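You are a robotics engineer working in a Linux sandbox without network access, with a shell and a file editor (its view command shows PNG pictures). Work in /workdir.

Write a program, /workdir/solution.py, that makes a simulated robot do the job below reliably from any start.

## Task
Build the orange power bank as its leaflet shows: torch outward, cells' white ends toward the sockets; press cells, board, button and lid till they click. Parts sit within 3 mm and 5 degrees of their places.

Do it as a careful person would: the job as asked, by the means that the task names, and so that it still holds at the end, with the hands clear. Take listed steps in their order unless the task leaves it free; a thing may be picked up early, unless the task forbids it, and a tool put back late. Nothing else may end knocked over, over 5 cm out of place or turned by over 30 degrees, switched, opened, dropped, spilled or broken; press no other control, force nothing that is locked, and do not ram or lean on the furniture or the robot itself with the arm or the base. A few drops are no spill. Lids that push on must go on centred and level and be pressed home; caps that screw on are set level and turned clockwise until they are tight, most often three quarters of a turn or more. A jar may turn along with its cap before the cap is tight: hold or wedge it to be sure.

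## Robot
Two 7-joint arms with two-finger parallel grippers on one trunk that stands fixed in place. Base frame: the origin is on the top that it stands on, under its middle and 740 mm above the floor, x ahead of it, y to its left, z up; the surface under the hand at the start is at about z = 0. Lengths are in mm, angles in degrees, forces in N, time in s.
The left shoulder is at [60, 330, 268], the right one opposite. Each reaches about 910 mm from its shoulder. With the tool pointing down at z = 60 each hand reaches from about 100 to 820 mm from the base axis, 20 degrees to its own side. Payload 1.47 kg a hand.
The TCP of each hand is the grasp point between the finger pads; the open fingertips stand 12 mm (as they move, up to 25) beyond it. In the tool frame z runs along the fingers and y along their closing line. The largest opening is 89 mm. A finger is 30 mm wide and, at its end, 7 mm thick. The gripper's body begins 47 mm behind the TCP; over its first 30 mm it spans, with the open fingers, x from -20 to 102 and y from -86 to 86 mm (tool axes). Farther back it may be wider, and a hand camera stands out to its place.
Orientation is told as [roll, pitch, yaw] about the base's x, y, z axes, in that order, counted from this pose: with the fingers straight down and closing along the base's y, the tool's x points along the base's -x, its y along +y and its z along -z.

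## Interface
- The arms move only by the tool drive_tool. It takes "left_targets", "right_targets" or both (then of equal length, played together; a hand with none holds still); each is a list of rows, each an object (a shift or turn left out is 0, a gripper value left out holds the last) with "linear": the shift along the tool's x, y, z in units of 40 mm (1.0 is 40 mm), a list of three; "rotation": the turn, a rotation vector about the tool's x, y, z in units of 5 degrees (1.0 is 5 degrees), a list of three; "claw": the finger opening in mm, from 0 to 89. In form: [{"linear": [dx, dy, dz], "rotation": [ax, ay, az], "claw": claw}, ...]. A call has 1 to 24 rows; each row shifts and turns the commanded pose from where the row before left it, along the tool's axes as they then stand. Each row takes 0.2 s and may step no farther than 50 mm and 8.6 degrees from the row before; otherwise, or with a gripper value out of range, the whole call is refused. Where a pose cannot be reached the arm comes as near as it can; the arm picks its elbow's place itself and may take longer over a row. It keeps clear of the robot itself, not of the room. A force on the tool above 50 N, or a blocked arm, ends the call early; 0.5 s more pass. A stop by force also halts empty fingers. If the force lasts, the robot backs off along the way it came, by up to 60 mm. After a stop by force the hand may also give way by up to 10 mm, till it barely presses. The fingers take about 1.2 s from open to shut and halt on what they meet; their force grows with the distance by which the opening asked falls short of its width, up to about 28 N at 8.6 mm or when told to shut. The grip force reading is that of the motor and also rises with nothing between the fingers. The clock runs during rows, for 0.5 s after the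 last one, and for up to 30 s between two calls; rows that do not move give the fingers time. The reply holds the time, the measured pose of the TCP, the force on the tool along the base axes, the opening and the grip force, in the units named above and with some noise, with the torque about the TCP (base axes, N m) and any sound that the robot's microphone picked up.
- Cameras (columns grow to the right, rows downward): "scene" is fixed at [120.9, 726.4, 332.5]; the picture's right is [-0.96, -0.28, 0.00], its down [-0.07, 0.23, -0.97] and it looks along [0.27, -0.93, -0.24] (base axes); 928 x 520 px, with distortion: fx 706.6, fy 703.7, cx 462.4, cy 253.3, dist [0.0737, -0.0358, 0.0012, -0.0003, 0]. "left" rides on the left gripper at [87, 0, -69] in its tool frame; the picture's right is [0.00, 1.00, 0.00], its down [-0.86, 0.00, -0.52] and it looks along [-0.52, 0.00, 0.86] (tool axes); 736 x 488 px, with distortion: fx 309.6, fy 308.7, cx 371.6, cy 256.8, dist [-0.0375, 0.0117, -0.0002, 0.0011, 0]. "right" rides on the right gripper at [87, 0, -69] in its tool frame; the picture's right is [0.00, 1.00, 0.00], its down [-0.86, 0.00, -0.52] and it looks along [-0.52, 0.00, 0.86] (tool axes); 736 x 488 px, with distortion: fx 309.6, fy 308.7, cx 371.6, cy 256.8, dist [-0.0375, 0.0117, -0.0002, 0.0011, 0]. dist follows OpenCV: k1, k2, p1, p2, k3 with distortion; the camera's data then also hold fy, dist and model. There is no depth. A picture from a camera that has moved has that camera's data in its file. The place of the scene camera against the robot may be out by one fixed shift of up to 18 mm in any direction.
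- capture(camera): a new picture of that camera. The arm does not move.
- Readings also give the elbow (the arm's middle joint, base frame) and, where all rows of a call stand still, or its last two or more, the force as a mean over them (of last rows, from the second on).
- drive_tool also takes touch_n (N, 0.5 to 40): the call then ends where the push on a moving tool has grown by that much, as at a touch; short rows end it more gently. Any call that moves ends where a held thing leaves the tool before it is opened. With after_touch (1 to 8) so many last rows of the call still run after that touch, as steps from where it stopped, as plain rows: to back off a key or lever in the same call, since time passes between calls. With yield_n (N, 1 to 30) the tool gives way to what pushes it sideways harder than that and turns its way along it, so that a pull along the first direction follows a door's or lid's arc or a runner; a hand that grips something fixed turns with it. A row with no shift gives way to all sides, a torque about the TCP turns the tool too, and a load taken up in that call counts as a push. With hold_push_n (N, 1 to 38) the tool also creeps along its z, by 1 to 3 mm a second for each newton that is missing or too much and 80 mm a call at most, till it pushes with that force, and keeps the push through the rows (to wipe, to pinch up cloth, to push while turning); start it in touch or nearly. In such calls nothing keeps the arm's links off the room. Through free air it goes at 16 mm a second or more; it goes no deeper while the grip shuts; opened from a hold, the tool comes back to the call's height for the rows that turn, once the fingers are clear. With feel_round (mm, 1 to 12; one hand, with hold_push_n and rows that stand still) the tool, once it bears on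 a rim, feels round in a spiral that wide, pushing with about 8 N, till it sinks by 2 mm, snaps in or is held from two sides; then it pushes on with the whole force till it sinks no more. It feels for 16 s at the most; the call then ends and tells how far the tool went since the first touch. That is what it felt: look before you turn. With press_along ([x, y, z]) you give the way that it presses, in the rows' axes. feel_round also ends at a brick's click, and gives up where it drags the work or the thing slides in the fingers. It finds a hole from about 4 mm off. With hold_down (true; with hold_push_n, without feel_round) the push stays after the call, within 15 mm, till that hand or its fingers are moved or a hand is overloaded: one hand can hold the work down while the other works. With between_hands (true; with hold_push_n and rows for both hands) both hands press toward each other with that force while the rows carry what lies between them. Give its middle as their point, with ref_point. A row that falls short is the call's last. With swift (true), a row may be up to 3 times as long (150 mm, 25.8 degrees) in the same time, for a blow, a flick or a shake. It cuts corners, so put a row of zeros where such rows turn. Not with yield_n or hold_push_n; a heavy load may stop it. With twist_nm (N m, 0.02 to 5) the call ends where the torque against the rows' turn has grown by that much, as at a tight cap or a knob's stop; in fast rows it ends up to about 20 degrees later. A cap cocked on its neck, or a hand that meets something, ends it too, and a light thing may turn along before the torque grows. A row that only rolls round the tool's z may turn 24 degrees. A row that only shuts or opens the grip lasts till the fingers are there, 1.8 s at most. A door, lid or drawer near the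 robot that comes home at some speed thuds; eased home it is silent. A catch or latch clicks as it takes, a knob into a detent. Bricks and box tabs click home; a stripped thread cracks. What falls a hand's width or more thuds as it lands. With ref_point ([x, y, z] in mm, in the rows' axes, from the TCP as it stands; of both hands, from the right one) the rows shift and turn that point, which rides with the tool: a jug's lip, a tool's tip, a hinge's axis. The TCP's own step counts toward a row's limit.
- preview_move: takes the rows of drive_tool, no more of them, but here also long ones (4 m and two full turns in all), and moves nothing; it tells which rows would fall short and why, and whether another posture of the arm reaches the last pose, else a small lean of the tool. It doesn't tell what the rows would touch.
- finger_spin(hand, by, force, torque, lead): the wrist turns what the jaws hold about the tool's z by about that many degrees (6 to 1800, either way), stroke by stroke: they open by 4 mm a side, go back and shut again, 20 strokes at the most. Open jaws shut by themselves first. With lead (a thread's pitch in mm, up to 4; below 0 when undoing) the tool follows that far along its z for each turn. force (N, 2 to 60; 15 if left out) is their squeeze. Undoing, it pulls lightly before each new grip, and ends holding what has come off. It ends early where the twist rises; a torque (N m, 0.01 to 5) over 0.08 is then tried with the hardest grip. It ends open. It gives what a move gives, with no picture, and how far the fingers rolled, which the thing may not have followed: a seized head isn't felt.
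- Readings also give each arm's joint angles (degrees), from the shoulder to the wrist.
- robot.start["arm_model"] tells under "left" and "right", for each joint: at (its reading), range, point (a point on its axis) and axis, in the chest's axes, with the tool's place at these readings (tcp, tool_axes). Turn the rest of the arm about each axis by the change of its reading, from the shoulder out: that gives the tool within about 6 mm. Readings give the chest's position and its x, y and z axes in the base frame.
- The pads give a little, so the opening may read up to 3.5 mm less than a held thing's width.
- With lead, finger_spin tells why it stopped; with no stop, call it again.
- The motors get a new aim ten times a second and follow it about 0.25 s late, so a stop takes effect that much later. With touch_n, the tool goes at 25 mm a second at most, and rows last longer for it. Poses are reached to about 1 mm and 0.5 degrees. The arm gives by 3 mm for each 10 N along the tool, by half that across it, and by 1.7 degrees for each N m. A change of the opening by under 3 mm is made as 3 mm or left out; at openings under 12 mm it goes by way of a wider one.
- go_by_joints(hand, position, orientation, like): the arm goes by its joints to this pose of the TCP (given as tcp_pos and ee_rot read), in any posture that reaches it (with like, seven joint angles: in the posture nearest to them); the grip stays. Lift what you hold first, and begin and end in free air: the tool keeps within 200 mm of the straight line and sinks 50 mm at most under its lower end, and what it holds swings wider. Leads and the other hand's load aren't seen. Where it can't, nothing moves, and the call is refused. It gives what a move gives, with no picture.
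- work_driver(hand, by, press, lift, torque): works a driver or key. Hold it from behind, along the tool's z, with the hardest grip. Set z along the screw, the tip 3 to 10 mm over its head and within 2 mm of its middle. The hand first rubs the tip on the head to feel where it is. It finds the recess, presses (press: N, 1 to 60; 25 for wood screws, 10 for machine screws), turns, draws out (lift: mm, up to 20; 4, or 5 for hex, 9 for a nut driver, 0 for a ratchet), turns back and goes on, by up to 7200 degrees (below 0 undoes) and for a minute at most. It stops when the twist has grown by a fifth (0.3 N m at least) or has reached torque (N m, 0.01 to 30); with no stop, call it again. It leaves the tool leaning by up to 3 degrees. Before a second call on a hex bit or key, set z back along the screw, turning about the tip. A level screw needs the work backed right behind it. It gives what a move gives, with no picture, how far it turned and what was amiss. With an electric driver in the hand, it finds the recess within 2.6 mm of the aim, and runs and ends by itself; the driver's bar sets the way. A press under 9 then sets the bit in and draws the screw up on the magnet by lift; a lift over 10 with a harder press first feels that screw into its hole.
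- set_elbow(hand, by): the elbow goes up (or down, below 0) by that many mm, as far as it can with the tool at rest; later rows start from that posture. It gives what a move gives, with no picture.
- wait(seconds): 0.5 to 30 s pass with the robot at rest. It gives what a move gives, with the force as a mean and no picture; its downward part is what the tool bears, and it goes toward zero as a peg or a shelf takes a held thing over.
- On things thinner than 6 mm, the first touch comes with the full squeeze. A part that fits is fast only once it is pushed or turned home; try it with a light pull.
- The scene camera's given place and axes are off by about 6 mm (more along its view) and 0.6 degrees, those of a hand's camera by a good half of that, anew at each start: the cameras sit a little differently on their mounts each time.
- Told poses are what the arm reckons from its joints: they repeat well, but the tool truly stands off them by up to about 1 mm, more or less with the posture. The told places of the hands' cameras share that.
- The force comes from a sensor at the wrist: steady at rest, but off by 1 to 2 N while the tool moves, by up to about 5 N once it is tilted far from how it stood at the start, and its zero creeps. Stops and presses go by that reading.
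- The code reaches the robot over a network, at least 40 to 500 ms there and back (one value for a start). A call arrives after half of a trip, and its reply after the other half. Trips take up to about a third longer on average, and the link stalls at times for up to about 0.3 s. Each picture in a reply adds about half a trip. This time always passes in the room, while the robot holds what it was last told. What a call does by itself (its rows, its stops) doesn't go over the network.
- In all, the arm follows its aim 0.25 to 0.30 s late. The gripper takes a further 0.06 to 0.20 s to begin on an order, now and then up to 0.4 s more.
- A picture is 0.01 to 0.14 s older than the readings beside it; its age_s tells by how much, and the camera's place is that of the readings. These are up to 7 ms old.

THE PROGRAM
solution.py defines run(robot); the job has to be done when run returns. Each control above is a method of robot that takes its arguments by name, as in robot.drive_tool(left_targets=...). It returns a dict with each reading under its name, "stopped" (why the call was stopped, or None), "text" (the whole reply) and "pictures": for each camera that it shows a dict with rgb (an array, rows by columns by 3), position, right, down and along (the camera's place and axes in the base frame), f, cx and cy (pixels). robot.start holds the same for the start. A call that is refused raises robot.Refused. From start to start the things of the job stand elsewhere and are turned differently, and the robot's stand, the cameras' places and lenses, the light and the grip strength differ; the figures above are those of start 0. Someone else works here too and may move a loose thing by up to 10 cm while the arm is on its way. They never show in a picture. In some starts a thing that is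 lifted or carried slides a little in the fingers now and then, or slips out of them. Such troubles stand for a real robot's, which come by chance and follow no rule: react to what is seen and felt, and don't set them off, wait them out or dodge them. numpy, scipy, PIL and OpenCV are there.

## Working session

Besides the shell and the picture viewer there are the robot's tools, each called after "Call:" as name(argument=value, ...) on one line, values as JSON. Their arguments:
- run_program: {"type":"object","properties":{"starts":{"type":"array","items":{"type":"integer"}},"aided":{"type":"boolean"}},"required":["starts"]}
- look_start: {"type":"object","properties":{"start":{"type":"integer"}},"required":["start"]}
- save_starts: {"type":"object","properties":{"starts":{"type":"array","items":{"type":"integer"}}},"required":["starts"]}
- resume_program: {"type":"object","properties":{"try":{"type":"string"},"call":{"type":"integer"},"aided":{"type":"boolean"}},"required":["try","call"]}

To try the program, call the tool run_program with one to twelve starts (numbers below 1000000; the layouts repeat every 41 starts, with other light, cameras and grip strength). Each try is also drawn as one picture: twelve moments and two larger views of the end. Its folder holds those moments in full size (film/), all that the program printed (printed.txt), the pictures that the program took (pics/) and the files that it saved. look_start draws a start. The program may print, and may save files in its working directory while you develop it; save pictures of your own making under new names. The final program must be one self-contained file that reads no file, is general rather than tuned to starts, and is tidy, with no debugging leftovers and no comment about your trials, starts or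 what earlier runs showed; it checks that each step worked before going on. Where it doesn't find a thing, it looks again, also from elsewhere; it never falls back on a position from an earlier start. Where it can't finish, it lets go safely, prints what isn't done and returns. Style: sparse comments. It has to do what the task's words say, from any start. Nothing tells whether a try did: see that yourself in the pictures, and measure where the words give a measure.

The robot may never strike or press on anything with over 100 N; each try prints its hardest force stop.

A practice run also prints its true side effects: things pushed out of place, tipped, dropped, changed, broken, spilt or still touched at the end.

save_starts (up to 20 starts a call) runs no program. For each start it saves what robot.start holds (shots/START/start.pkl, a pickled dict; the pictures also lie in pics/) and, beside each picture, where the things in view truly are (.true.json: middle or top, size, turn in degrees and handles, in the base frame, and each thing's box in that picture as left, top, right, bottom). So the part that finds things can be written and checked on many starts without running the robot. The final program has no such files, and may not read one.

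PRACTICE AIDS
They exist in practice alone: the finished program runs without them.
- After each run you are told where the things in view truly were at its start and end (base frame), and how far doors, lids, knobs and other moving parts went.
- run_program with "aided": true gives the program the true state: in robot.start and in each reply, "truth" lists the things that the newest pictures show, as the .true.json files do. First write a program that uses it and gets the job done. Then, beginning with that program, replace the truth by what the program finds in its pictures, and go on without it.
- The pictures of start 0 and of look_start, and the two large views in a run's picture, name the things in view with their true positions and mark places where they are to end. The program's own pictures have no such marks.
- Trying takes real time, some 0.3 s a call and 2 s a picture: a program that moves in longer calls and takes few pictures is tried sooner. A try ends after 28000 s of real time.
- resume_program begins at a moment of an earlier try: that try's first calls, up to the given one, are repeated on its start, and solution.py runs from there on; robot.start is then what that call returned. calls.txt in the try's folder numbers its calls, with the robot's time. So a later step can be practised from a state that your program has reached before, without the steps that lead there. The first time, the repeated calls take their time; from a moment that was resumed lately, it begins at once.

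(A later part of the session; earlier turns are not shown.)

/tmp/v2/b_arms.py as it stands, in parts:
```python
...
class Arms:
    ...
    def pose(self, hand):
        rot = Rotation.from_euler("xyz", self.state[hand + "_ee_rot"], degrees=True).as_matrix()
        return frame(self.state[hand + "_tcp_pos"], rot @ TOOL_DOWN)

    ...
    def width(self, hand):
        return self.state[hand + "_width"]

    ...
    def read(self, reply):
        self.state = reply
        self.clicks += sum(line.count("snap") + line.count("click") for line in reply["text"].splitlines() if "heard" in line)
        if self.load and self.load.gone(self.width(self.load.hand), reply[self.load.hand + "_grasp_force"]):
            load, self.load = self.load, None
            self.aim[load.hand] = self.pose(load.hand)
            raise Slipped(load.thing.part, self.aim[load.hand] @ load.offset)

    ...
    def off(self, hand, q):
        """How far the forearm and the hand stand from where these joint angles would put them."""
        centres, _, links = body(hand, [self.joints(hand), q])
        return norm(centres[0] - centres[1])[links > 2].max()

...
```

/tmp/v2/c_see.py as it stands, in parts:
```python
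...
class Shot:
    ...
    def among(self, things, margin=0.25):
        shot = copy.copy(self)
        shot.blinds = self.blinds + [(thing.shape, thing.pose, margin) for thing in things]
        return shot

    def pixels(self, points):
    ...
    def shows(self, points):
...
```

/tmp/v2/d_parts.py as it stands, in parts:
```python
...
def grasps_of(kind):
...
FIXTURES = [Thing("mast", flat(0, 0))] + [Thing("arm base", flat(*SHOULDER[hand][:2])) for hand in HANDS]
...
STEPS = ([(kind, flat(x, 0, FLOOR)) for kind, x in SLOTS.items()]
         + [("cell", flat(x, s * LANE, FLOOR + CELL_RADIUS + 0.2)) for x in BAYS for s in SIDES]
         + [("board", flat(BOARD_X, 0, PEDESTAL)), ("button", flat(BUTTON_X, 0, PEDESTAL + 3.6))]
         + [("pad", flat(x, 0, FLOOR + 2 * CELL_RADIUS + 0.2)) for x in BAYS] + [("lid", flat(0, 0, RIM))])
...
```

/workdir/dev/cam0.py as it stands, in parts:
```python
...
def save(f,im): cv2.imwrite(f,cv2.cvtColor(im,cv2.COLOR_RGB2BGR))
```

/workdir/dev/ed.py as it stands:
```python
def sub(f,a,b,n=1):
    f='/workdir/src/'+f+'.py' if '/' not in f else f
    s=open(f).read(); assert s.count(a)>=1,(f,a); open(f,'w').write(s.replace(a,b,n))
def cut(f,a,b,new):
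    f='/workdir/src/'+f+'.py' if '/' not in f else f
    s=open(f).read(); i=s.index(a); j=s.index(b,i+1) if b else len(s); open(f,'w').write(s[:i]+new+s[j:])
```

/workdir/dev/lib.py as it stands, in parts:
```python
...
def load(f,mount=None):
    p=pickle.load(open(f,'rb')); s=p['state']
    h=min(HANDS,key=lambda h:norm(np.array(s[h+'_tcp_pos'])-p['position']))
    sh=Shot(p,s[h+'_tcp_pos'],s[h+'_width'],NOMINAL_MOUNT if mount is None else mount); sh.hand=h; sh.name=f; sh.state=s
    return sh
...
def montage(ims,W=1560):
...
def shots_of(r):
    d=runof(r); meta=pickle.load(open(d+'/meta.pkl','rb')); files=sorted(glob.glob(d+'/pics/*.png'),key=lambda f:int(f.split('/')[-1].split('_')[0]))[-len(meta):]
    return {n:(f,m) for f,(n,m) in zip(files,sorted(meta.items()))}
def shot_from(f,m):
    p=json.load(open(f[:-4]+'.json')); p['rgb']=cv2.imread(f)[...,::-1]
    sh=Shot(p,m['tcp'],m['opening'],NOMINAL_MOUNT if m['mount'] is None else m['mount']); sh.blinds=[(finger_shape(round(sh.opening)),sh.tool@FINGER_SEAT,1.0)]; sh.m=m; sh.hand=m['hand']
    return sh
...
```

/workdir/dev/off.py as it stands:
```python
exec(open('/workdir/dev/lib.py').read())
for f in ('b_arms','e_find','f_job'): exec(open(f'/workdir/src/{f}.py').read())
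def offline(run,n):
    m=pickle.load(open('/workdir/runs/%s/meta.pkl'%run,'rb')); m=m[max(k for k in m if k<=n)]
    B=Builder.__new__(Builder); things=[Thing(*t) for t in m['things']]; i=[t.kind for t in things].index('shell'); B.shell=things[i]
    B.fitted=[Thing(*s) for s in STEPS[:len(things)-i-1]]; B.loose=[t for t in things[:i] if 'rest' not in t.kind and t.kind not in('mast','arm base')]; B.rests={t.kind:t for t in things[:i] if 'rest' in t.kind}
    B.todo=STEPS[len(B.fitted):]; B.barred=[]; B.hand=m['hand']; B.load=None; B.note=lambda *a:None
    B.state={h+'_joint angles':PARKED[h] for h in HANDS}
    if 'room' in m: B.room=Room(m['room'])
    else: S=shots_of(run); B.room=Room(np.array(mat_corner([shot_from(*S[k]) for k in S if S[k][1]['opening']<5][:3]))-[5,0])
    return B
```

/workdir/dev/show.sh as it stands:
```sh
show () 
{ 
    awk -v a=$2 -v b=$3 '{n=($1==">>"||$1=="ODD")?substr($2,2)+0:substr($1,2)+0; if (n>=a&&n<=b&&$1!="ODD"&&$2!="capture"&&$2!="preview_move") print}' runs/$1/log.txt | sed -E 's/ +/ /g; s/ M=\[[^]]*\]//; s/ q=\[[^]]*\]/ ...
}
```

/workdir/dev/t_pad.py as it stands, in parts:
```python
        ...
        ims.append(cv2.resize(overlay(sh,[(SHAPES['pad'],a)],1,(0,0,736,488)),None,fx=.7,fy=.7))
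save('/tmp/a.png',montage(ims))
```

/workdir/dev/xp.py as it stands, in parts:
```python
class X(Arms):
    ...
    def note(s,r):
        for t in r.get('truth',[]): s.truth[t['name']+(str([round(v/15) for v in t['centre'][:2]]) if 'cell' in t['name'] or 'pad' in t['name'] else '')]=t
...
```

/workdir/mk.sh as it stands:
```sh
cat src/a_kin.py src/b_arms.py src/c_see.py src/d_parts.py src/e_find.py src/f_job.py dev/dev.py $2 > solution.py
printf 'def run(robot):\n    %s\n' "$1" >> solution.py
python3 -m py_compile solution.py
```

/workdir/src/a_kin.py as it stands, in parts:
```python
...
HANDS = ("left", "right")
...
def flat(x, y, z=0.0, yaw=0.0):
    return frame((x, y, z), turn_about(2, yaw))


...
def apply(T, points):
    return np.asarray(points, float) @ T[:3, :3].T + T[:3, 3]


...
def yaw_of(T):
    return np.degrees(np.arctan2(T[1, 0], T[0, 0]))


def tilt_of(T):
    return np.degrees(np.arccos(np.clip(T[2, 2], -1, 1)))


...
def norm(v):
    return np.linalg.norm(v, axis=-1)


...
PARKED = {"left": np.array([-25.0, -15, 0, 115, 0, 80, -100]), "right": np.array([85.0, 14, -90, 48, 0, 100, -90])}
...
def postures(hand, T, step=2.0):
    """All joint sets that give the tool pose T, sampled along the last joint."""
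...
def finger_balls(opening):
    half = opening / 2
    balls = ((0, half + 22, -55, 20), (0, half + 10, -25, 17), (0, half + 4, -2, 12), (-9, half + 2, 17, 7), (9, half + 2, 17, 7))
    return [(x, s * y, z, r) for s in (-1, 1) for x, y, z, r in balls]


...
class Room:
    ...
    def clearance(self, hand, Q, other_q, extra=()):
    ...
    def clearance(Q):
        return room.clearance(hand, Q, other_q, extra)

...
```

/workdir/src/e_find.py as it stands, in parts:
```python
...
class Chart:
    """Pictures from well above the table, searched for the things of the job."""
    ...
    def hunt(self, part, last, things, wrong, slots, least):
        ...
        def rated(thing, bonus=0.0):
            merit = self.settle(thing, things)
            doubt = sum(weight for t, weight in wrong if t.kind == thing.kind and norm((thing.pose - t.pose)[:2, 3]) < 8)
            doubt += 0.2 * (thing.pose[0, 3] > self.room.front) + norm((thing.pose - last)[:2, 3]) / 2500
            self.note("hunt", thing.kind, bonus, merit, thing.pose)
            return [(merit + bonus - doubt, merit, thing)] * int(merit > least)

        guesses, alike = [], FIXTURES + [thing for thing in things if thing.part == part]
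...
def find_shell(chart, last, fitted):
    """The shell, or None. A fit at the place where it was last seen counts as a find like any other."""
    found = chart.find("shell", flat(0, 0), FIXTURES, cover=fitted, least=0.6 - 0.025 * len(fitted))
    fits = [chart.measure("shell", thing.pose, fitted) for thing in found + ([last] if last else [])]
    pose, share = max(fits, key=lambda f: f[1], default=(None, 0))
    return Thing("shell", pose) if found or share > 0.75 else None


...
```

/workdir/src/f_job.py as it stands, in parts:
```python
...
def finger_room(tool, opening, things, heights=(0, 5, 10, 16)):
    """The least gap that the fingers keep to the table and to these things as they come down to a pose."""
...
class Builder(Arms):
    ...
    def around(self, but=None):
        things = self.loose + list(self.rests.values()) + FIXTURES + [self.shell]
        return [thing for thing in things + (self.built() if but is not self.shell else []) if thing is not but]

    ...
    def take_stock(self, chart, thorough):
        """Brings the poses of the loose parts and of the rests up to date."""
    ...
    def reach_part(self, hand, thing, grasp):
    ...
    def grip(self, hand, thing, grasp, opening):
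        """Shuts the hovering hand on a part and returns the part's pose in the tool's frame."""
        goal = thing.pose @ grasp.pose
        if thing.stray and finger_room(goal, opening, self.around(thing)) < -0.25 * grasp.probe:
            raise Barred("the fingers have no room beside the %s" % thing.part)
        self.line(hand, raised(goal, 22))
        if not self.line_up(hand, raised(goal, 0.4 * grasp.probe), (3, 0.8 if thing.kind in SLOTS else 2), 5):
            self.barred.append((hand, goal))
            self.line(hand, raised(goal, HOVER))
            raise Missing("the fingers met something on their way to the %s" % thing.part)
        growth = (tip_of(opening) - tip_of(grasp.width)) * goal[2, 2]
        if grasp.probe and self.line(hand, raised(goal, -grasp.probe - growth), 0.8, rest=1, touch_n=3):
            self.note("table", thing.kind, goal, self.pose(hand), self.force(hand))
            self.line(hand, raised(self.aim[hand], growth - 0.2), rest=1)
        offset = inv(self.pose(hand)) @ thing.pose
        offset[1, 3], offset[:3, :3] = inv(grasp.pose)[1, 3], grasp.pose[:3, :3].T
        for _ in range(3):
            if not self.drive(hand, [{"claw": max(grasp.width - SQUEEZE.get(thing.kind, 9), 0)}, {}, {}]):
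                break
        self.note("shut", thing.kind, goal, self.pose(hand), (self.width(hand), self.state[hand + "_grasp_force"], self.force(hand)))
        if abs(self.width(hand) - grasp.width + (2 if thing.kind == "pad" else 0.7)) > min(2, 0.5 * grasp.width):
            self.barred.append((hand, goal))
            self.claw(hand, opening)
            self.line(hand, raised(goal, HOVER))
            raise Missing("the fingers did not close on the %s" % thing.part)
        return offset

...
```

```bash
cd /workdir; python3 - <<'E'
exec(open('/workdir/dev/ed.py').read())
sub('f_job','''        if abs(self.width(hand) - grasp.width + (2 if thing.kind == "pad" else 0.7)) > min(2, 0.5 * grasp.width):
''','''        give = 0.7 if thing.kind != "pad" else 2 if self.state[hand + "_grasp_force"] < 8 else 4.5
        if abs(self.width(hand) - grasp.width + give) > min(2, 0.5 * grasp.width):
''')
sub('e_find','''            self.note("hunt", thing.kind, bonus, merit, thing.pose)
            return [(merit + bonus - doubt, merit, thing)] * int(merit > least)
''','''            known = any(t.part == part and norm((thing.pose - t.pose)[:2, 3]) < 9 for t in things)
            self.note("hunt", thing.kind, bonus, merit, thing.pose)
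            return [(merit + bonus - doubt, merit, thing)] * int(merit > least and not known)
''')
E
sed -n '/def survey/,/def side_looks/p' src/f_job.py
```

```text
    def survey(self):
        """Looks the table over for the shell and for the parts that are still to be fitted."""
        self.rise(self.hand)
        shots = []
        for part, side in itertools.product(set(self.lost) & set(self.wanted()), SIDES):
            shots += self.view_from(self.lost[part][0, 3], self.lost[part][1, 3] + 60 * side, 220)
        for height, spots in SURVEYS:
            for x, y in spots:
                shots += self.view_from(x, self.room.mat_right + y, height)
            for _ in range(2):
                gap = Chart(shots, self.room).gap()
                shots += [] if gap is None else self.view_from(min(gap[0], self.room.front - 110), gap[1], height)
            if self.shell is None:
                self.room = Room(np.array(mat_corner(shots)) - [5, 0])
            shell = find_shell(Chart(shots, self.room), self.shell, self.fitted)
            if shell and not np.any([shot.shows(apply(shell.pose, shell.shape.corners[:8])) for shot in shots], 0).all():
                shots += self.view_from(*shell.pose[:2, 3], height)
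                shell = find_shell(Chart(shots, self.room), self.shell, self.fitted)
            self.shell = shell or self.shell
            if self.shell:
                self.take_stock(Chart(shots, self.room), thorough=height == SURVEYS[-1][0])
            self.note("stock", len(shots), int(bool(shell)), dict(self.lacking()))
            if shell and not self.lacking():
                break
        if self.shell is None:
            raise Missing("the shell is not to be seen")
        self.stale = False

    def take_stock(self, chart, thorough):
        """Brings the poses of the loose parts and of the rests up to date."""
        wanted = self.wanted() - collections.Counter({part: 2 for part in self.lost if part not in ("cell", "lid")})
        self.loose = find_as_laid_out(chart, self.shell, wanted, self.rests)
        for thing in self.loose:
            thing.stray = thing.part in self.lost
        for rest in self.rests.values() if self.lost else ():
            rest.pose = chart.follow(rest)
        for part in list(self.lacking().elements()):
            seats = [self.shell.pose @ seat for kind, seat in self.todo if kind == part]
            slots = []
            if part == "pad":
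                slots = [seat @ flat(x, y) for seat in seats for x, y in ((0, 0), (0, -12), (0, 12), (-8, 0), (8, 0))]
                slots += [rest.pose @ pad.pose for rest in self.rests.values() if rest.kind == "pad rest" for pad in RESTING_PADS]
            elif part in RACK:
                slots = seats + [rest.pose @ RACK[part] for rest in self.rests.values() if rest.kind == "plate rest"]
            if thorough or part in self.lost:
                self.loose += chart.hunt(part, self.lost.get(part, self.shell.pose), self.around(), self.misread, slots,
                                         0.14 if thorough else 0.25)

    def side_looks(self, hand, shifts, count):
```

```bash
cd /workdir; python3 - <<'E'
exec(open('/workdir/dev/ed.py').read())
sub('e_find','''            known = any(t.part == part and norm((thing.pose - t.pose)[:2, 3]) < 9 for t in things)
''','''            known = any(t.part == part and norm((thing.pose - t.pose)[:3, 3] / [9, 9, 2]) < 1 for t in things)
''')
E
cat > dev/t_re.py <<'E'
exec(open('/workdir/dev/off.py').read())
run='073_start179'; S=shots_of(run); B=offline(run,161)
Chart.note=lambda s,*a:None
for n in (161,187,212,278):
    ks=[k for k in S if k<=n][-5:]; shots=[shot_from(*S[k]).among(FIXTURES,2.0) for k in ks]
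    t=time.time(); C=Chart(shots,B.room); t1=time.time(); sh=find_shell(C,B.shell,B.fitted)
    print(n,sh.pose[:2,3],yaw_of(sh.pose),np.any([shot.shows(apply(sh.pose, sh.shape.corners[:8])) for shot in shots], 0),round(t1-t,1),round(time.time()-t1,1))
run='073_start183'; S=shots_of(run); B=offline(run,819); B.todo=STEPS[9:]; B.lost={'pad':flat(411.8,-331,13,-86)}; B.misread=[]
shots=[shot_from(*S[k]).among(FIXTURES,2.0) for k in [k for k in S if k<=819][-5:]]
B.take_stock(Chart(shots,B.room),False); print([(t.kind,t.pose[:3,3]) for t in B.loose])
E
python3 dev/t_re.py; (python3 dev/kin.py "[1,2,1001]" & python3 dev/kin.py "[3,1002,1003]"; wait)
```

```text
161 [ 104.7  -137.41] -159.1030368246851 [ True False  True  True  True False  True  True] 0.3 8.0
187 [ 104.47 -137.42] -159.26876070513762 [ True False  True  True  True False  True  True] 0.3 6.0
212 [ 104.57 -137.32] -159.26742134189723 [ True False  True  True  True False  True  True] 0.2 5.4
278 [ 107.46 -134.84] -160.10081545907096 [ True False  True  True  True False  True  True] 0.2 5.3
[('lid', array([ 471.91, -130.9 ,   -0.08])), ('pad', array([ 474.71, -325.9 ,   12.96])), ('pad', array([ 412.98, -330.89,   12.67]))]
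3 ok | room -420 shell [359. -90.] -10 -> [359. -90.] -10 | cpu 26 slow 0 path 2111 flips 0/28 short 0 carry 2774 | 
1 ok | room -520 shell [ 227. -232.] -10 -> [ 227. -232.] -10 | cpu 38 slow 0 path 2978 flips 1/29 short 0 carry 3040 | 
1002 ok | room -470 shell [147. -31.] -113 -> [167.  29.] -98 | cpu 27 slow 0 path 2610 flips 0/31 short 0 carry 3937 | 0:shell to 166 29 -98
2 ok | room -420 shell [336. -95.] 179 -> [336. -95.] 179 | cpu 26 slow 0 path 2281 flips 0/29 short 0 carry 2865 | 
1003 ok | room -420 shell [164.  68.] 91 -> [164.  68.] 91 | cpu 32 slow 0 path 3212 flips 1/29 short 0 carry 4689 | 
1001 ok | room -520 shell [  97. -108.] -110 -> [ 137. -108.] -80 | cpu 46 slow 0 path 3232 flips 0/31 short 0 carry 3935 | 0:shell to 137 -108 -80
```

```bash
cd /workdir; sh mk.sh 'attempt(Dev(robot))'
```

```text
(no output)
```

Call:
run_program(starts=[179,64,220], aided=true)

```text
start 179: the program ran to its end; ended at 1932 s after 932 calls; force stops 0; side effects: none; picture: runs/074_start179/film.png
truly, at the start (base frame, mm): orange bank shell middle [125.0, -138.0, 6.0], turned -100.0 degrees; white torch plate middle [241.0, -241.0, 15.0], turned -90.0 degrees; blue contact plate middle [241.0, -279.0, 15.0], turned -90.0 degrees; black socket plate middle [241.0, -317.0, 15.0], turned -90.0 degrees; grey foam pad middle [324.0, -378.0, 15.0], turned -107.0 degrees; grey foam pad middle [384.0, -396.0, 15.0], turned -107.0 degrees; green battery cell middle [201.0, -22.0, 9.0], turned 83.0 degrees; green battery cell middle [231.0, -166.0, 9.0], turned -116.0 degrees; green battery cell middle [303.0, 133.0, 9.0], turned -50.0 degrees; green battery cell middle [372.0, -154.0, 9.0], turned 55.0 degrees; red power board middle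 [428.0, -259.0, 17.0], turned -120.0 degrees; yellow push button middle [149.0, -258.0, 7.0], turned 1.0 degrees; orange bank lid middle [405.0, -41.0, 7.0], turned 5.0 degrees; leaflet middle [620.0, -115.0, 133.0], turned -92.0 degrees; white cell rest middle [305.0, 45.0, 3.0], turned -90.0 degrees; foam pad rest middle [354.0, -387.0, 7.0], turned -107.0 degrees
truly, at the end (base frame, mm): orange bank shell middle [151.0, -119.0, 6.0], turned -86.0 degrees; white torch plate middle [145.0, -29.0, 14.0], turned -86.0 degrees; blue contact plate middle [150.0, -102.0, 14.0], turned -86.0 degrees; black socket plate middle [157.0, -209.0, 14.0], turned -86.0 degrees; grey foam pad middle [324.0, -378.0, 15.0], turned -107.0 degrees; grey foam pad middle [384.0, -396.0, 15.0], turned -107.0 degrees; green battery cell middle [159.0, -65.0, 12.0], turned -86.0 degrees; green battery cell middle [136.0, -66.0, 12.0], turned -86.0 degrees; green battery cell middle [164.0, -137.0, 12.0], turned -86.0 degrees; green battery cell middle [141.0, -139.0, 12.0], turned -86.0 degrees; red power board middle [156.0, -190.0, 14.0], turned -85.0 degrees; yellow push button middle [82.0, -204.0, 6.0], turned 53.0 degrees; orange bank lid middle [405.0, -41.0, 7.0], turned 5.0 degrees
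TROUBLE the button is not where it was

start 64: the program ran to its end; ended at 787 s after 585 calls; force stops 0; side effects: none; picture: runs/074_start64/film.png
truly, at the start (base frame, mm): orange bank shell middle [60.0, -164.0, 6.0], turned 110.0 degrees; white torch plate middle [272.0, -307.0, 15.0], turned -110.0 degrees; blue contact plate middle [259.0, -343.0, 15.0], turned -110.0 degrees; black socket plate middle [247.0, -379.0, 15.0], turned -110.0 degrees; grey foam pad middle [415.0, -373.0, 15.0], turned -88.0 degrees; grey foam pad middle [477.0, -371.0, 15.0], turned -88.0 degrees; green battery cell middle [279.0, -153.0, 9.0], turned -83.0 degrees; green battery cell middle [488.0, -148.0, 9.0], turned 86.0 degrees; green battery cell middle [430.0, 8.0, 9.0], turned 171.0 degrees; green battery cell middle [366.0, -206.0, 9.0], turned -18.0 degrees; red power board middle [364.0, -276.0, 17.0], turned -70.0 degrees; orange bank lid middle [472.0, -497.0, 7.0], turned 0.0 degrees; grey plate rest middle [259.0, -343.0, 5.0], turned -110.0 degrees; power board rest middle [364.0, -276.0, 7.0], turned -70.0 degrees; foam pad rest middle [446.0, -372.0, 7.0], turned -88.0 degrees; white cell rest middle [305.0, -55.0, 3.0], turned -90.0 degrees
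truly, at the end (base frame, mm): orange bank shell middle [160.0, -142.0, 6.0], turned 94.0 degrees; black socket plate middle [155.0, -52.0, 14.0], turned 94.0 degrees; yellow push button middle [156.0, -79.0, 21.0], turned -100.0 degrees; orange bank lid middle [160.0, -142.0, 20.0], turned 94.0 degrees; leaflet middle [619.0, 350.0, 133.0], turned -90.0 degrees
DONE to 0.8/0 co 0.9/0 so 1.3/0 ce 0.9/0 ce 0.5/0 ce 0.3/0 ce 0.8/0 bo 1.1/0 bu 0.4/0 pa 0.3/0 pa 0.7/0 li 0.0/0

start 220: the program ran to its end; ended at 785 s after 576 calls; force stops 0; side effects: none; picture: runs/074_start220/film.png
truly, at the start (base frame, mm): orange bank shell middle [125.0, -138.0, 6.0], turned -100.0 degrees; white torch plate middle [241.0, -241.0, 15.0], turned -90.0 degrees; blue contact plate middle [241.0, -279.0, 15.0], turned -90.0 degrees; black socket plate middle [241.0, -317.0, 15.0], turned -90.0 degrees; grey foam pad middle [324.0, -378.0, 15.0], turned -107.0 degrees; grey foam pad middle [384.0, -396.0, 15.0], turned -107.0 degrees; green battery cell middle [201.0, -22.0, 9.0], turned 83.0 degrees; green battery cell middle [231.0, -166.0, 9.0], turned -116.0 degrees; green battery cell middle [303.0, 133.0, 9.0], turned -50.0 degrees; green battery cell middle [372.0, -154.0, 9.0], turned 55.0 degrees; red power board middle [428.0, -259.0, 17.0], turned -120.0 degrees; yellow push button middle [149.0, -258.0, 7.0], turned 1.0 degrees; orange bank lid middle [405.0, -41.0, 7.0], turned 5.0 degrees; leaflet middle [620.0, -115.0, 133.0], turned -92.0 degrees; white cell rest middle [305.0, 45.0, 3.0], turned -90.0 degrees; power board rest middle [429.0, -258.0, 7.0], turned -120.0 degrees
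truly, at the end (base frame, mm): orange bank shell middle [143.0, -122.0, 6.0], turned -85.0 degrees; red power board middle [149.0, -193.0, 14.0], turned -85.0 degrees; yellow push button middle [148.0, -185.0, 21.0], turned -88.0 degrees; orange bank lid middle [143.0, -122.0, 20.0], turned -85.0 degrees; leaflet middle [619.0, 450.0, 133.0], turned -90.0 degrees; clamped phone middle [329.0, 450.0, 19.0], turned -90.0 degrees
DONE to 0.9/0 co 0.5/0 so 0.2/0 ce 1.3/0 ce 0.6/0 ce 0.5/0 ce 0.5/0 bo 0.4/0 bu 0.5/0 pa 1.3/1 pa 0.5/0 li 0.0/0
```

```bash
cd /workdir; grep -E '^(>>|ODD)' runs/074_start179/log.txt | grep -v -E "would fall short|TRUE|paint|lens" | cut -c1-160 | grep -E "again|ODD|STEP|plan|SLIDE" | head -30; echo ....; grep -E '^(>>|ODD)' runs/074_start179/log.txt | grep -v -E "would fall short|TRUE|paint|lens" | cut -c1-160 | awk '/STEP 8/{f=1} f' | head -120
```

```text
>> #26 plan shell to 144 -117 -84 left cost 19 price 0 [ 124.62 -137.78] lift 0.0
>> #48 plan torch plate left cost 54 price 0 [ 241.13 -241.06] lift 0.0
ODD #79 drive_tool left ['the left tool went since the first touch: [0.9, 4.6, -11.1]', 'stopped in row 2 (left hand): it sank and bears again, or is held from 
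ODD #88 drive_tool left ['the left tool went since the first touch: [-1.1, 2.8, -9.4]', 'stopped in row 2 (left hand): it sank and bears again, or is held from 
>> #97 ==== STEP 1 contact plate real 191s
>> #97 plan contact plate left cost 46 price 0 [ 241.41 -279.16] lift 0.0
>> #134 ==== STEP 2 socket plate real 245s
>> #134 plan socket plate left cost 45 price 0 [ 240.67 -317.5 ] lift 0.0
>> #171 ==== STEP 3 cell real 299s
>> #171 plan cell left cost 61 price 0 [ 231.58 -165.97] lift 1.5
>> #210 ==== STEP 4 cell real 370s
>> #210 plan cell left cost 91 price 0 [201.61 -22.28] lift 5.5
>> #249 ==== STEP 5 cell real 455s
>> #249 plan cell left cost 51 price 0 [ 372.93 -153.77] lift 1.5
>> #290 ==== STEP 6 cell real 523s
>> #290 plan cell left cost 99 price 0 [303.81 132.6 ] lift 6.0
>> #328 ==== STEP 7 board real 584s
>> #328 plan board left cost 56 price 0 [ 428.67 -258.81] lift 0.0
>> #373 ==== STEP 8 button real 652s
>> #373 plan button left cost 121 price 0 [ 149.55 -257.64] lift 0.0
>> #377 again the left hand cannot come down there
>> #377 plan button left cost 131 price 0 [ 149.55 -257.64] lift 0.0
ODD #392 drive_tool left ['stopped in row 2 (left hand): the held thing left the tool; the commanded pose is now the measured one']
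>> #392 again the button slipped out of the fingers
>> #416 plan relay none
>> #416 plan relay none
>> #416 plan relay none
>> #416 plan relay none
>> #416 plan relay none
>> #416 plan relay none
....
>> #373 ==== STEP 8 button real 652s
>> #373 plan button left cost 121 price 0 [ 149.55 -257.64] lift 0.0
>> #377 again the left hand cannot come down there
>> #377 plan button left cost 131 price 0 [ 149.55 -257.64] lift 0.0
>> #387 sight button [-0.29  0.51 -1.28  0.    0.    0.  ] 0.95 | true-fit [-0.  -0.1  1.3] -85 tilt 0
>> #390 shut button [ 0.01 -0.1  -0.73 -0.2   0.    0.06] (12.1, 20.0, array([0.1, 0.4, 0.2])) 
ODD #392 drive_tool left ['stopped in row 2 (left hand): the held thing left the tool; the commanded pose is now the measured one']
>> #392 again the button slipped out of the fingers
>> #416 stock 5 1 {}
>> #416 plan relay none
>> #416 plan relay none
>> #416 plan relay none
>> #416 plan relay none
>> #416 plan relay none
>> #416 plan relay none
>> #416 plan relay none
>> #416 plan relay none
>> #416 plan relay none
>> #416 plan relay none
>> #416 plan relay none
>> #416 plan relay none
>> #416 plan relay none
>> #416 plan relay none
>> #416 plan relay none
>> #416 plan relay none
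>> #416 plan relay none
>> #416 plan relay none
>> #416 plan relay none
>> #416 plan relay none
>> #424 again the button had to be pushed clear
>> #441 stock 5 1 {}
>> #441 plan relay none
>> #441 plan relay none
>> #441 plan relay none
>> #441 plan relay none
>> #441 plan relay none
>> #441 plan relay none
>> #441 plan relay none
>> #441 plan relay none
>> #441 plan relay none
>> #441 plan relay none
>> #441 plan relay none
>> #441 plan relay none
>> #441 plan relay none
>> #441 plan relay none
>> #441 plan relay none
>> #441 plan relay none
>> #441 plan relay none
>> #441 plan relay none
>> #441 plan relay none
>> #441 plan relay none
>> #449 again the button had to be pushed clear
>> #475 stock 4 1 {}
>> #475 plan relay none
>> #475 plan relay none
>> #475 plan relay none
>> #475 plan relay none
>> #475 plan relay none
>> #475 plan relay none
>> #475 plan relay none
>> #475 plan relay none
>> #475 plan relay none
>> #475 plan relay none
>> #475 plan relay none
>> #475 plan relay none
>> #475 plan relay none
>> #475 plan relay none
>> #475 plan relay none
>> #475 plan relay none
>> #475 plan relay none
>> #475 plan relay none
>> #475 plan relay none
>> #475 plan relay none
>> #483 again the button had to be pushed clear
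>> #500 stock 5 1 {}
>> #500 plan button none
>> #500 plan relay none
>> #500 plan relay none
>> #500 plan relay none
>> #500 plan relay none
>> #500 plan relay none
>> #500 plan relay none
>> #500 plan relay none
>> #500 plan relay none
>> #500 plan relay none
>> #500 plan relay none
>> #500 plan relay none
>> #500 plan relay none
>> #500 plan relay none
>> #500 plan relay none
>> #500 plan relay none
>> #500 plan relay none
>> #500 plan relay none
>> #500 plan relay none
>> #500 plan relay none
>> #500 plan relay none
>> #509 again the button had to be pushed clear
>> #522 stock 4 1 {}
>> #522 plan relay none
>> #522 plan relay none
>> #522 plan relay none
>> #522 plan relay none
>> #522 plan relay none
>> #522 plan relay none
>> #522 plan relay none
>> #522 plan relay none
>> #522 plan relay none
>> #522 plan relay none
>> #522 plan relay none
>> #522 plan relay none
>> #522 plan relay none
>> #522 plan relay none
>> #522 plan relay none
>> #522 plan relay none
>> #522 plan relay none
>> #522 plan relay none
>> #522 plan relay none
>> #522 plan relay none
>> #530 again the button had to be pushed clear
>> #542 calibrated right 1.0 [-3.88 -0.97  7.9   0.28  0.28  0.15]
```

View /workdir/runs/074_start179/film.png

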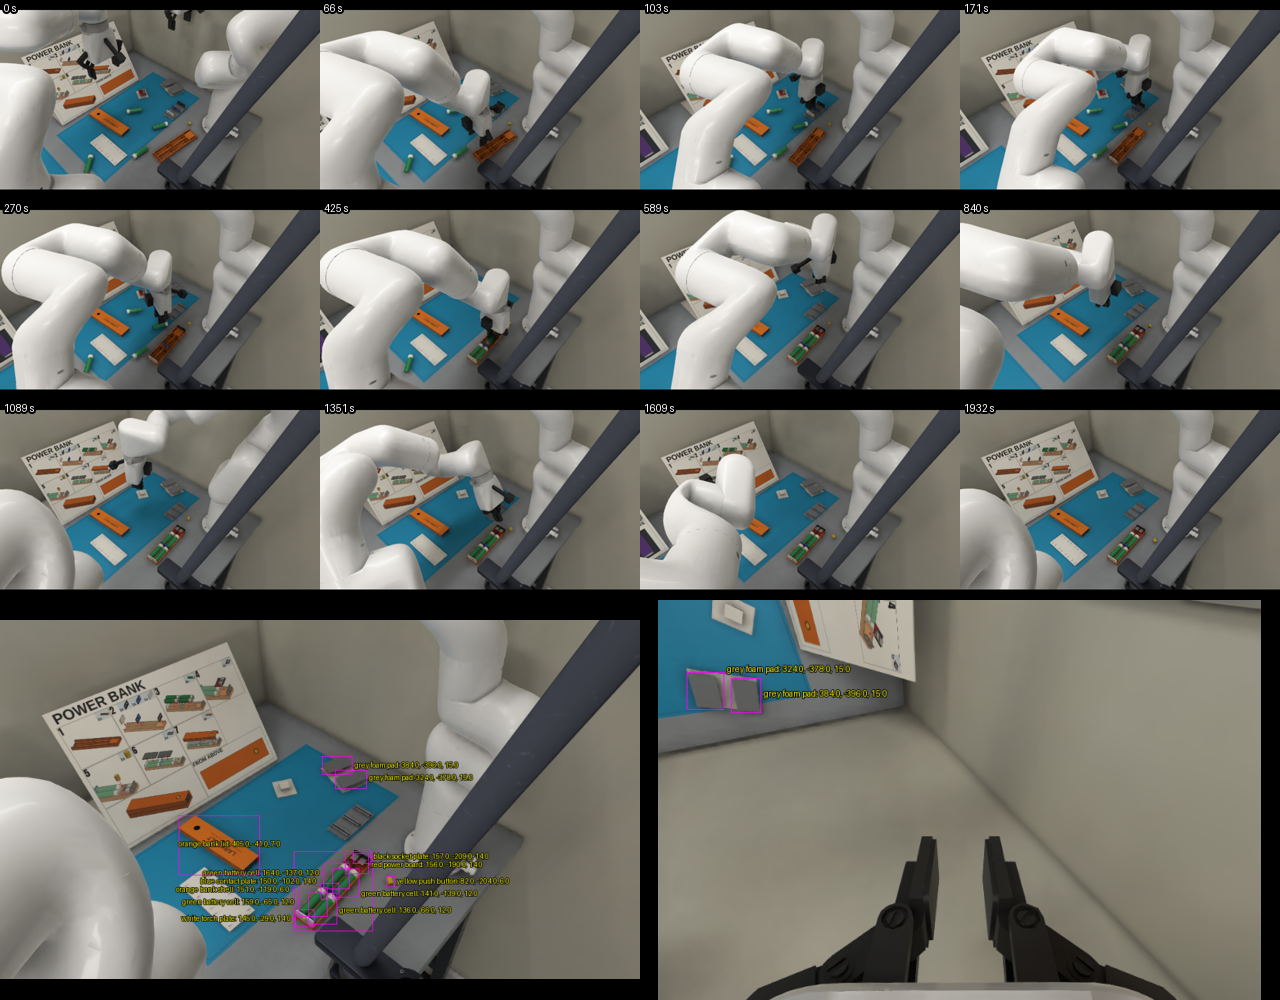

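```bash
cd /workdir; awk '/STEP 8/{f=1} f' runs/074_start179/log.txt | grep -E '^(>>|ODD)' | grep -v -E "would fall short|TRUE|paint|lens|relay none|stock" | cut -c1-150 | tail -n +9; python3 - <<'E'
exec(open('/workdir/dev/off.py').read())
m=pickle.load(open('/workdir/runs/074_start179/meta.pkl','rb')); last=None
for k in sorted(m):
    if k<380: continue
    t=[(t['centre'],t['yaw'],t['tilt']) for t in m[k]['truth'] if 'button' in t['name']]; b=[(kk,p[:3,3].round(),round(yaw_of(p))) for kk,p in m[k]['things'] if 'button' in kk]
    s=str((t,b))
    if t and s!=last: print(k,t,b); last=s
E
```

```text
>> #424 again the button had to be pushed clear
>> #449 again the button had to be pushed clear
>> #483 again the button had to be pushed clear
>> #500 plan button none
>> #509 again the button had to be pushed clear
>> #530 again the button had to be pushed clear
>> #542 calibrated right 1.0 [-3.88 -0.97  7.9   0.28  0.28  0.15]
>> #562 plan relay left cost 186 price 47 [ 169.74 -277.77] lift 0.0
>> #569 again the left hand cannot come down there
>> #569 plan relay right cost 236 price 47 [ 169.74 -277.77] lift 0.0
>> #578 again the right hand cannot come down there
>> #592 again the button had to be pushed clear
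>> #618 again the button had to be pushed clear
>> #649 again the button had to be pushed clear
>> #670 again the button had to be pushed clear
>> #691 again the button had to be pushed clear
>> #705 plan button left cost 122 price 0 [  97.55 -215.22] lift 0.0
>> #718 sight button [ 0.21  1.71 -0.92 -0.    0.   -0.  ] 0.39 | true-fit [ 0.3 -2.3  0.3] 18 tilt 90
>> #718 again the button is not where it was
>> #734 plan relay left cost 72 price 0 [  96.99 -216.56] lift 0.0
>> #748 sight lying button [-1.07 -0.14  1.51  0.    5.85 -2.71] 0.4 | true-fit [ 0.3  1.2 -7.9] 2 tilt 90
>> #748 ends lying button 3.37 2.99
>> #748 again the button lies the other way round
>> #748 plan relay left cost 71 price 0 [  96.7  -217.17] lift 0.0
>> #760 sight lying button [-0.03  0.05  0.99 -0.   -5.13 -0.19] 0.36 | true-fit [ 0.1  0.9 -8.8] -177 tilt 90
>> #760 ends lying button 2.95 3.28
>> #760 again the button is not where it was
>> #782 again the button had to be pushed clear
>> #796 plan button left cost 104 price 0 [  82.55 -207.53] lift 0.0
>> #812 sight button [-1.31 -0.97 -0.9  -0.   -0.   -0.  ] 0.27 | true-fit [ 0.2  2.6 -3.6] 158 tilt 90
>> #812 again the button is not where it was
>> #827 plan relay left cost 78 price 0 [  82.78 -205.46] lift 0.0
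>> #840 sight lying button [ 1.06 -0.46  1.8   0.   -8.81 -3.46] 0.44 | true-fit [-0.   1.7 -7.4] 179 tilt 90
>> #840 ends lying button 2.46 2.98
>> #840 again the button is not where it was
>> #855 plan button left cost 104 price 0 [  82.91 -202.89] lift 0.0
>> #868 sight button [ 2.09 -0.41 -0.15  0.    0.   -0.  ] 0.41 | true-fit [-0.5 -3.2 -3.8] -58 tilt 90
>> #868 again the button is not where it was
383 [([149.0, -258.0, 7.0], 1.0, 0)] [('button', array([ 150., -258.,   -0.]), 86)]
403 [([141.0, -248.0, 6.0], 39.0, 90)] []
428 [([153.0, -264.0, 6.0], 40.0, 90)] [('lying button', array([ 142., -249.,   -1.]), 130)]
465 [([141.0, -249.0, 6.0], 42.0, 90)] [('lying button', array([ 154., -265.,   -1.]), 132)]
487 [([155.0, -264.0, 6.0], 43.0, 90)] [('lying button', array([ 142., -251.,   -2.]), -47)]
512 [([155.0, -264.0, 6.0], 43.0, 90)] [('button', array([ 156., -265.,   -5.]), 38)]
536 [([169.0, -277.0, 6.0], 46.0, 90)] [('lying button', array([ 156., -266.,   -2.]), -44)]
596 [([155.0, -263.0, 6.0], 48.0, 90)] [('lying button', array([ 170., -278.,   -2.]), 138)]
631 [([141.0, -251.0, 6.0], 49.0, 90)] [('lying button', array([ 156., -265.,   -1.]), 139)]
652 [([127.0, -238.0, 6.0], 52.0, 90)] [('lying button', array([ 142., -252.,   -1.]), 142)]
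673 [([112.0, -227.0, 6.0], 52.0, 90)] [('lying button', array([ 127., -240.,   -2.]), 142)]
694 [([97.0, -216.0, 6.0], 54.0, 90)] [('lying button', array([ 112., -228.,   -2.]), 144)]
711 [([97.0, -216.0, 6.0], 54.0, 90)] [('button', array([  98., -215.,   -2.]), 36)]
741 [([97.0, -216.0, 6.0], 54.0, 90)] [('lying button', array([  97., -217.,    3.]), 55)]
753 [([97.0, -216.0, 6.0], 54.0, 90)] [('lying button', array([  97., -217.,    5.]), -128)]
785 [([82.0, -204.0, 6.0], 53.0, 90)] [('lying button', array([  97., -217.,   -1.]), 143)]
805 [([82.0, -204.0, 6.0], 53.0, 90)] [('button', array([  83., -208.,    2.]), -105)]
833 [([82.0, -204.0, 6.0], 53.0, 90)] [('lying button', array([  83., -205.,    2.]), -122)]
861 [([82.0, -204.0, 6.0], 53.0, 90)] [('button', array([  83., -203.,    1.]), 111)]
```

```bash
cd /workdir; cat > dev/t_b.py <<'E'
exec(open('/workdir/dev/off.py').read())
B=offline('074_start179',428); th=[t for t in B.loose if 'button' in t.kind][0]; th.stray=True
print(th.kind,th.pose,tilt_of(th.pose))
for g in grasps_of(th.kind):
    tool=th.pose@g.pose; out=[]
    for hand in HANDS:
        r=B.reach_part(hand,th,g); out.append(round(r.cost,0))
    Q=postures('left',tool,4.)
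    cl=B.room.clearance('left',Q,PARKED['right'],finger_balls(20)).max() if len(Q) else None
    print(g.width,round(g.price),'x->',round(yaw_of(tool)),'z',tool[:3,2].round(2),'room %.1f'%finger_room(tool,20,B.around(th)),out,len(Q),cl and round(cl,1))
E
python3 dev/t_b.py; . dev/show.sh; W=260 show 074_start179 373 378 | grep -v TRUE; grep -E '^(#|ODD #)(377|569|578) ' runs/074_start179/log.txt | cut -c1-500
```

```text
lying button [[  -0.64   -0.77   -0.05  141.59]
 [   0.77   -0.64    0.05 -249.1 ]
 [  -0.07   -0.      1.     -0.64]
 [   0.      0.      0.      1.  ]] 4.058886442460811
12.2 187 x-> -51 z [ 0.56 -0.67 -0.48] room -1.9 [inf, inf] 224 -6.0
12.2 0 x-> -50 z [ 0.05 -0.05 -1.  ] room -9.3 [inf, inf] 69 -15.0
12.2 9 x-> -50 z [ 0.05 -0.05 -1.  ] room -6.8 [inf, inf] 67 -12.1
12.2 9 x-> -50 z [ 0.05 -0.05 -1.  ] room -11.3 [inf, inf] 47 -16.8
12.2 18 x-> -50 z [-0.09  0.11 -0.99] room -11.7 [inf, inf] 37 -17.4
12.2 22 x-> -50 z [-0.09  0.11 -0.99] room -11.7 [inf, inf] 41 -17.1
12.2 18 x-> -50 z [ 0.18 -0.21 -0.96] room -4.1 [inf, inf] 82 -9.8
12.2 22 x-> -50 z [ 0.18 -0.21 -0.96] room -6.0 [inf, inf] 82 -11.5
12.2 47 x-> -50 z [-0.21  0.27 -0.94] room -9.3 [inf, inf] 38 -14.9
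12.2 51 x-> -50 z [-0.21  0.27 -0.94] room -10.5 [inf, inf] 37 -15.7
12.2 47 x-> -50 z [ 0.3  -0.36 -0.88] room 1.0 [inf, inf] 120 0.7
12.2 51 x-> -50 z [ 0.3  -0.36 -0.88] room 1.3 [inf, inf] 116 -1.6
12.2 0 x-> 130 z [ 0.05 -0.05 -1.  ] room -9.3 [inf, inf] 63 -15.0
12.2 9 x-> 130 z [ 0.05 -0.05 -1.  ] room -11.3 [inf, inf] 40 -16.8
12.2 9 x-> 130 z [ 0.05 -0.05 -1.  ] room -6.8 [inf, inf] 61 -12.1
12.2 18 x-> 130 z [ 0.18 -0.21 -0.96] room -4.1 [inf, inf] 84 -9.8
12.2 22 x-> 130 z [ 0.18 -0.21 -0.96] room -6.0 [inf, inf] 86 -11.5
12.2 18 x-> 130 z [-0.09  0.11 -0.99] room -11.7 [inf, inf] 29 -17.4
12.2 22 x-> 130 z [-0.09  0.11 -0.99] room -11.7 [inf, inf] 33 -17.1
12.2 47 x-> 130 z [ 0.3  -0.36 -0.88] room 0.6 [inf, inf] 121 0.7
12.2 51 x-> 130 z [ 0.3  -0.36 -0.88] room 0.9 [inf, inf] 118 -1.6
12.2 47 x-> 130 z [-0.21  0.27 -0.94] room -9.3 [inf, inf] 30 -14.9
12.2 51 x-> 130 z [-0.21  0.27 -0.94] room -10.5 [inf, inf] 29 -15.7
13.5 0 x-> 40 z [ 0.05 -0.05 -1.  ] room -5.0 [inf, inf] 68 -11.3
13.5 9 x-> 40 z [ 0.05 -0.05 -1.  ] room -13.7 [inf, inf] 58 -19.9
13.5 9 x-> 40 z [ 0.05 -0.05 -1.  ] room 0.7 [inf, inf] 65 -2.6
13.5 18 x-> 39 z [-0.11 -0.18 -0.98] room 0.5 [inf, inf] 80 12.7
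13.5 22 x-> 39 z [-0.11 -0.18 -0.98] room 0.5 [inf, inf] 82 8.8
13.5 18 x-> 41 z [ 0.21  0.08 -0.97] room -26.4 [inf, inf] 40 -32.1
13.5 22 x-> 41 z [ 0.21  0.08 -0.97] room -22.8 [inf, inf] 45 -28.4
13.5 47 x-> 38 z [-0.27 -0.31 -0.91] room 0.1 [inf, inf] 100 28.9
13.5 51 x-> 38 z [-0.27 -0.31 -0.91] room 0.1 [inf, inf] 100 28.9
13.5 47 x-> 41 z [ 0.36  0.21 -0.91] room -48.8 [inf, inf] 41 -68.8
13.5 51 x-> 41 z [ 0.36  0.21 -0.91] room -45.5 [inf, inf] 41 -65.4
13.5 0 x-> -140 z [ 0.05 -0.05 -1.  ] room -44.6 [inf, inf] 68 -48.5
13.5 9 x-> -140 z [ 0.05 -0.05 -1.  ] room -36.6 [inf, inf] 65 -41.1
13.5 9 x-> -140 z [ 0.05 -0.05 -1.  ] room -51.6 [inf, inf] 58 -54.9
13.5 18 x-> -139 z [ 0.21  0.08 -0.97] room -54.8 [inf, inf] 40 -61.0
13.5 22 x-> -139 z [ 0.21  0.08 -0.97] room -51.8 [inf, inf] 45 -58.1
13.5 18 x-> -141 z [-0.11 -0.18 -0.98] room -29.8 [inf, inf] 80 -35.8
13.5 22 x-> -141 z [-0.11 -0.18 -0.98] room -33.4 [inf, inf] 82 -39.4
13.5 47 x-> -139 z [ 0.36  0.21 -0.91] room -62.0 [inf, inf] 41 -68.8
13.5 51 x-> -139 z [ 0.36  0.21 -0.91] room -61.1 [inf, inf] 41 -67.2
13.5 47 x-> -142 z [-0.27 -0.31 -0.91] room -6.0 [inf, inf] 100 -11.9
13.5 51 x-> -142 z [-0.27 -0.31 -0.91] room -9.9 [inf, inf] 100 -15.7
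#373 drive_tool left {} t=579.0 p=[156.8, -191.1, 83.6] r=[0.0, 0.0, 93.8] F=[0.2, 0.3, 0.3] w=0.0 g=22.0
>> #373 ==== STEP 8 button real 652s
>> #373 plan button left cost 121 price 0 [ 149.55 -257.64] lift 0.0
#374 drive_tool left {} t=581.8 p=[156.9, -191.1, 83.3] r=[0.0, -0.1, 93.8] F=[0.0, 0.4, 0.0] w=23.9 g=0.0
#375 go_by_joints left {} t=584.1 p=[232.1, -251.2, 135.2] r=[2.3, 3.4, 162.3] F=[0.1, 0.7, 0.3] w=23.9 g=0.1 dq=0.8
#376 go_by_joints left {} t=585.5 p=[156.5, -258.0, 71.5] r=[0.1, 0.0, 176.6] F=[0.5, 0.5, 0.0] w=23.9 g=0.0 dq=0.9
>> #377 again the left hand cannot come down there
>> #377 plan button left cost 131 price 0 [ 149.55 -257.64] lift 0.0
#378 go_by_joints left {} t=589.0 p=[251.6, -293.3, 184.3] r=[15.6, -4.2, -121.3] F=[0.0, 0.4, 0.1] w=23.9 g=0.0 dq=0.3
#377 preview_move left {} ["left hand would fall short: row 3 (row 3: the arm would meet the robot's body; short by 7.0 mm and 0.0 degrees; no clear posture reaches the last pose from here; it does with the tool turned by [-15.0, 1.0, 0.0] degrees about the base axes)"]
ODD #377 preview_move left ["left hand would fall short: row 3 (row 3: the arm would meet the robot's body; short by 7.0 mm and 0.0 degrees; no clear posture reaches the last pose from here; it does with the tool turned by [-15.0, 1.0, 0.0] degrees about the base axes)"]
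#569 preview_move left {} ["left hand would fall short: row 2, 3 (row 2: the arm would meet the robot's body; short by 13.0 mm and 0.0 degrees; no clear posture reaches the last pose from here; it does with the tool turned by [-10.0, 9.0, 5.0] degrees about the base axes)"]
ODD #569 preview_move left ["left hand would fall short: row 2, 3 (row 2: the arm would meet the robot's body; short by 13.0 mm and 0.0 degrees; no clear posture reaches the last pose from here; it does with the tool turned by [-10.0, 9.0, 5.0] degrees about the base axes)"]
#578 preview_move right {} ["right hand would fall short: row 2, 3 (row 2: the arm would meet the robot's body; short by 13.0 mm and 0.0 degrees; no clear posture reaches the last pose from here; it does with the tool turned by [-10.0, 9.0, 5.0] degrees about the base axes)"]
ODD #578 preview_move right ["right hand would fall short: row 2, 3 (row 2: the arm would meet the robot's body; short by 13.0 mm and 0.0 degrees; no clear posture reaches the last pose from here; it does with the tool turned by [-10.0, 9.0, 5.0] degrees about the base axes)"]
```

```bash
cd /workdir; cat > dev/t_b.py <<'E'
exec(open('/workdir/dev/off.py').read())
run='074_start179'; S=shots_of(run); ims=[]
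for n,P in ((416,(141,-248)),(705,(97,-216)),(734,(97,-216)),(748,(97,-216)),(827,(82,-204))):
    for k in [k for k in S if k<=n][-5:]:
        sh=shot_from(*S[k]); p=np.array([[*P,6.]])
        if sh.among(FIXTURES).shows(p)[0] and k>n-25:
            u,v=sh.pixels(p)[0].astype(int); im=cv2.getRectSubPix(sh.rgb.astype('u1'),(50,50),(float(u),float(v))); im=cv2.resize(im,None,fx=4,fy=4,interpolation=cv2.INTER_CUBIC); cv2.putText(im,str(k),(3,14),0,.5,(255,255,0)); ims.append(im)
save('/tmp/a.png',montage(ims))
E
python3 dev/t_b.py;  awk '/^>> #691/{f=1} /^>> #734/{f=0} f' runs/074_start179/log.txt | grep -E "hunt|stock" | cut -c1-100
```

```text
   hunt lying button 0.00 0.37 [  94.59 -219.82   -1.37]
   hunt button 0.00 0.53 [  97.52 -215.21   -3.05]
   hunt lying button 0.00 0.00 [ 154.24 -118.44    3.91]
   hunt lying button 0.00 0.00 [ 132.69 -135.81   12.26]
   hunt button 0.00 0.56 [  97.55 -215.22   -2.35]
   hunt lying button 0.00 0.01 [ 150.54 -111.08   20.49]
   hunt lying button 0.00 0.01 [ 157.13 -119.4    10.22]
   hunt button -0.04 0.57 [  93.58 -218.62   -0.03]
   hunt button -0.04 0.48 [ 101.77 -211.67    3.07]
>> #705 stock 4 1 {}
   hunt button 0.00 0.60 [  97.8  -214.66    1.29]
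   hunt lying button 0.00 0.52 [  96.99 -216.56    3.16]
   hunt lying button 0.00 0.00 [ 155.57 -114.85    7.27]
   hunt lying button 0.00 0.00 [ 158.48 -116.13   12.67]
   hunt lying button 0.00 0.02 [ 155.   -131.8     3.83]
   hunt lying button -0.04 0.49 [  99.95 -211.89    5.95]
   hunt lying button -0.04 0.53 [  96.79 -216.48    4.62]
```

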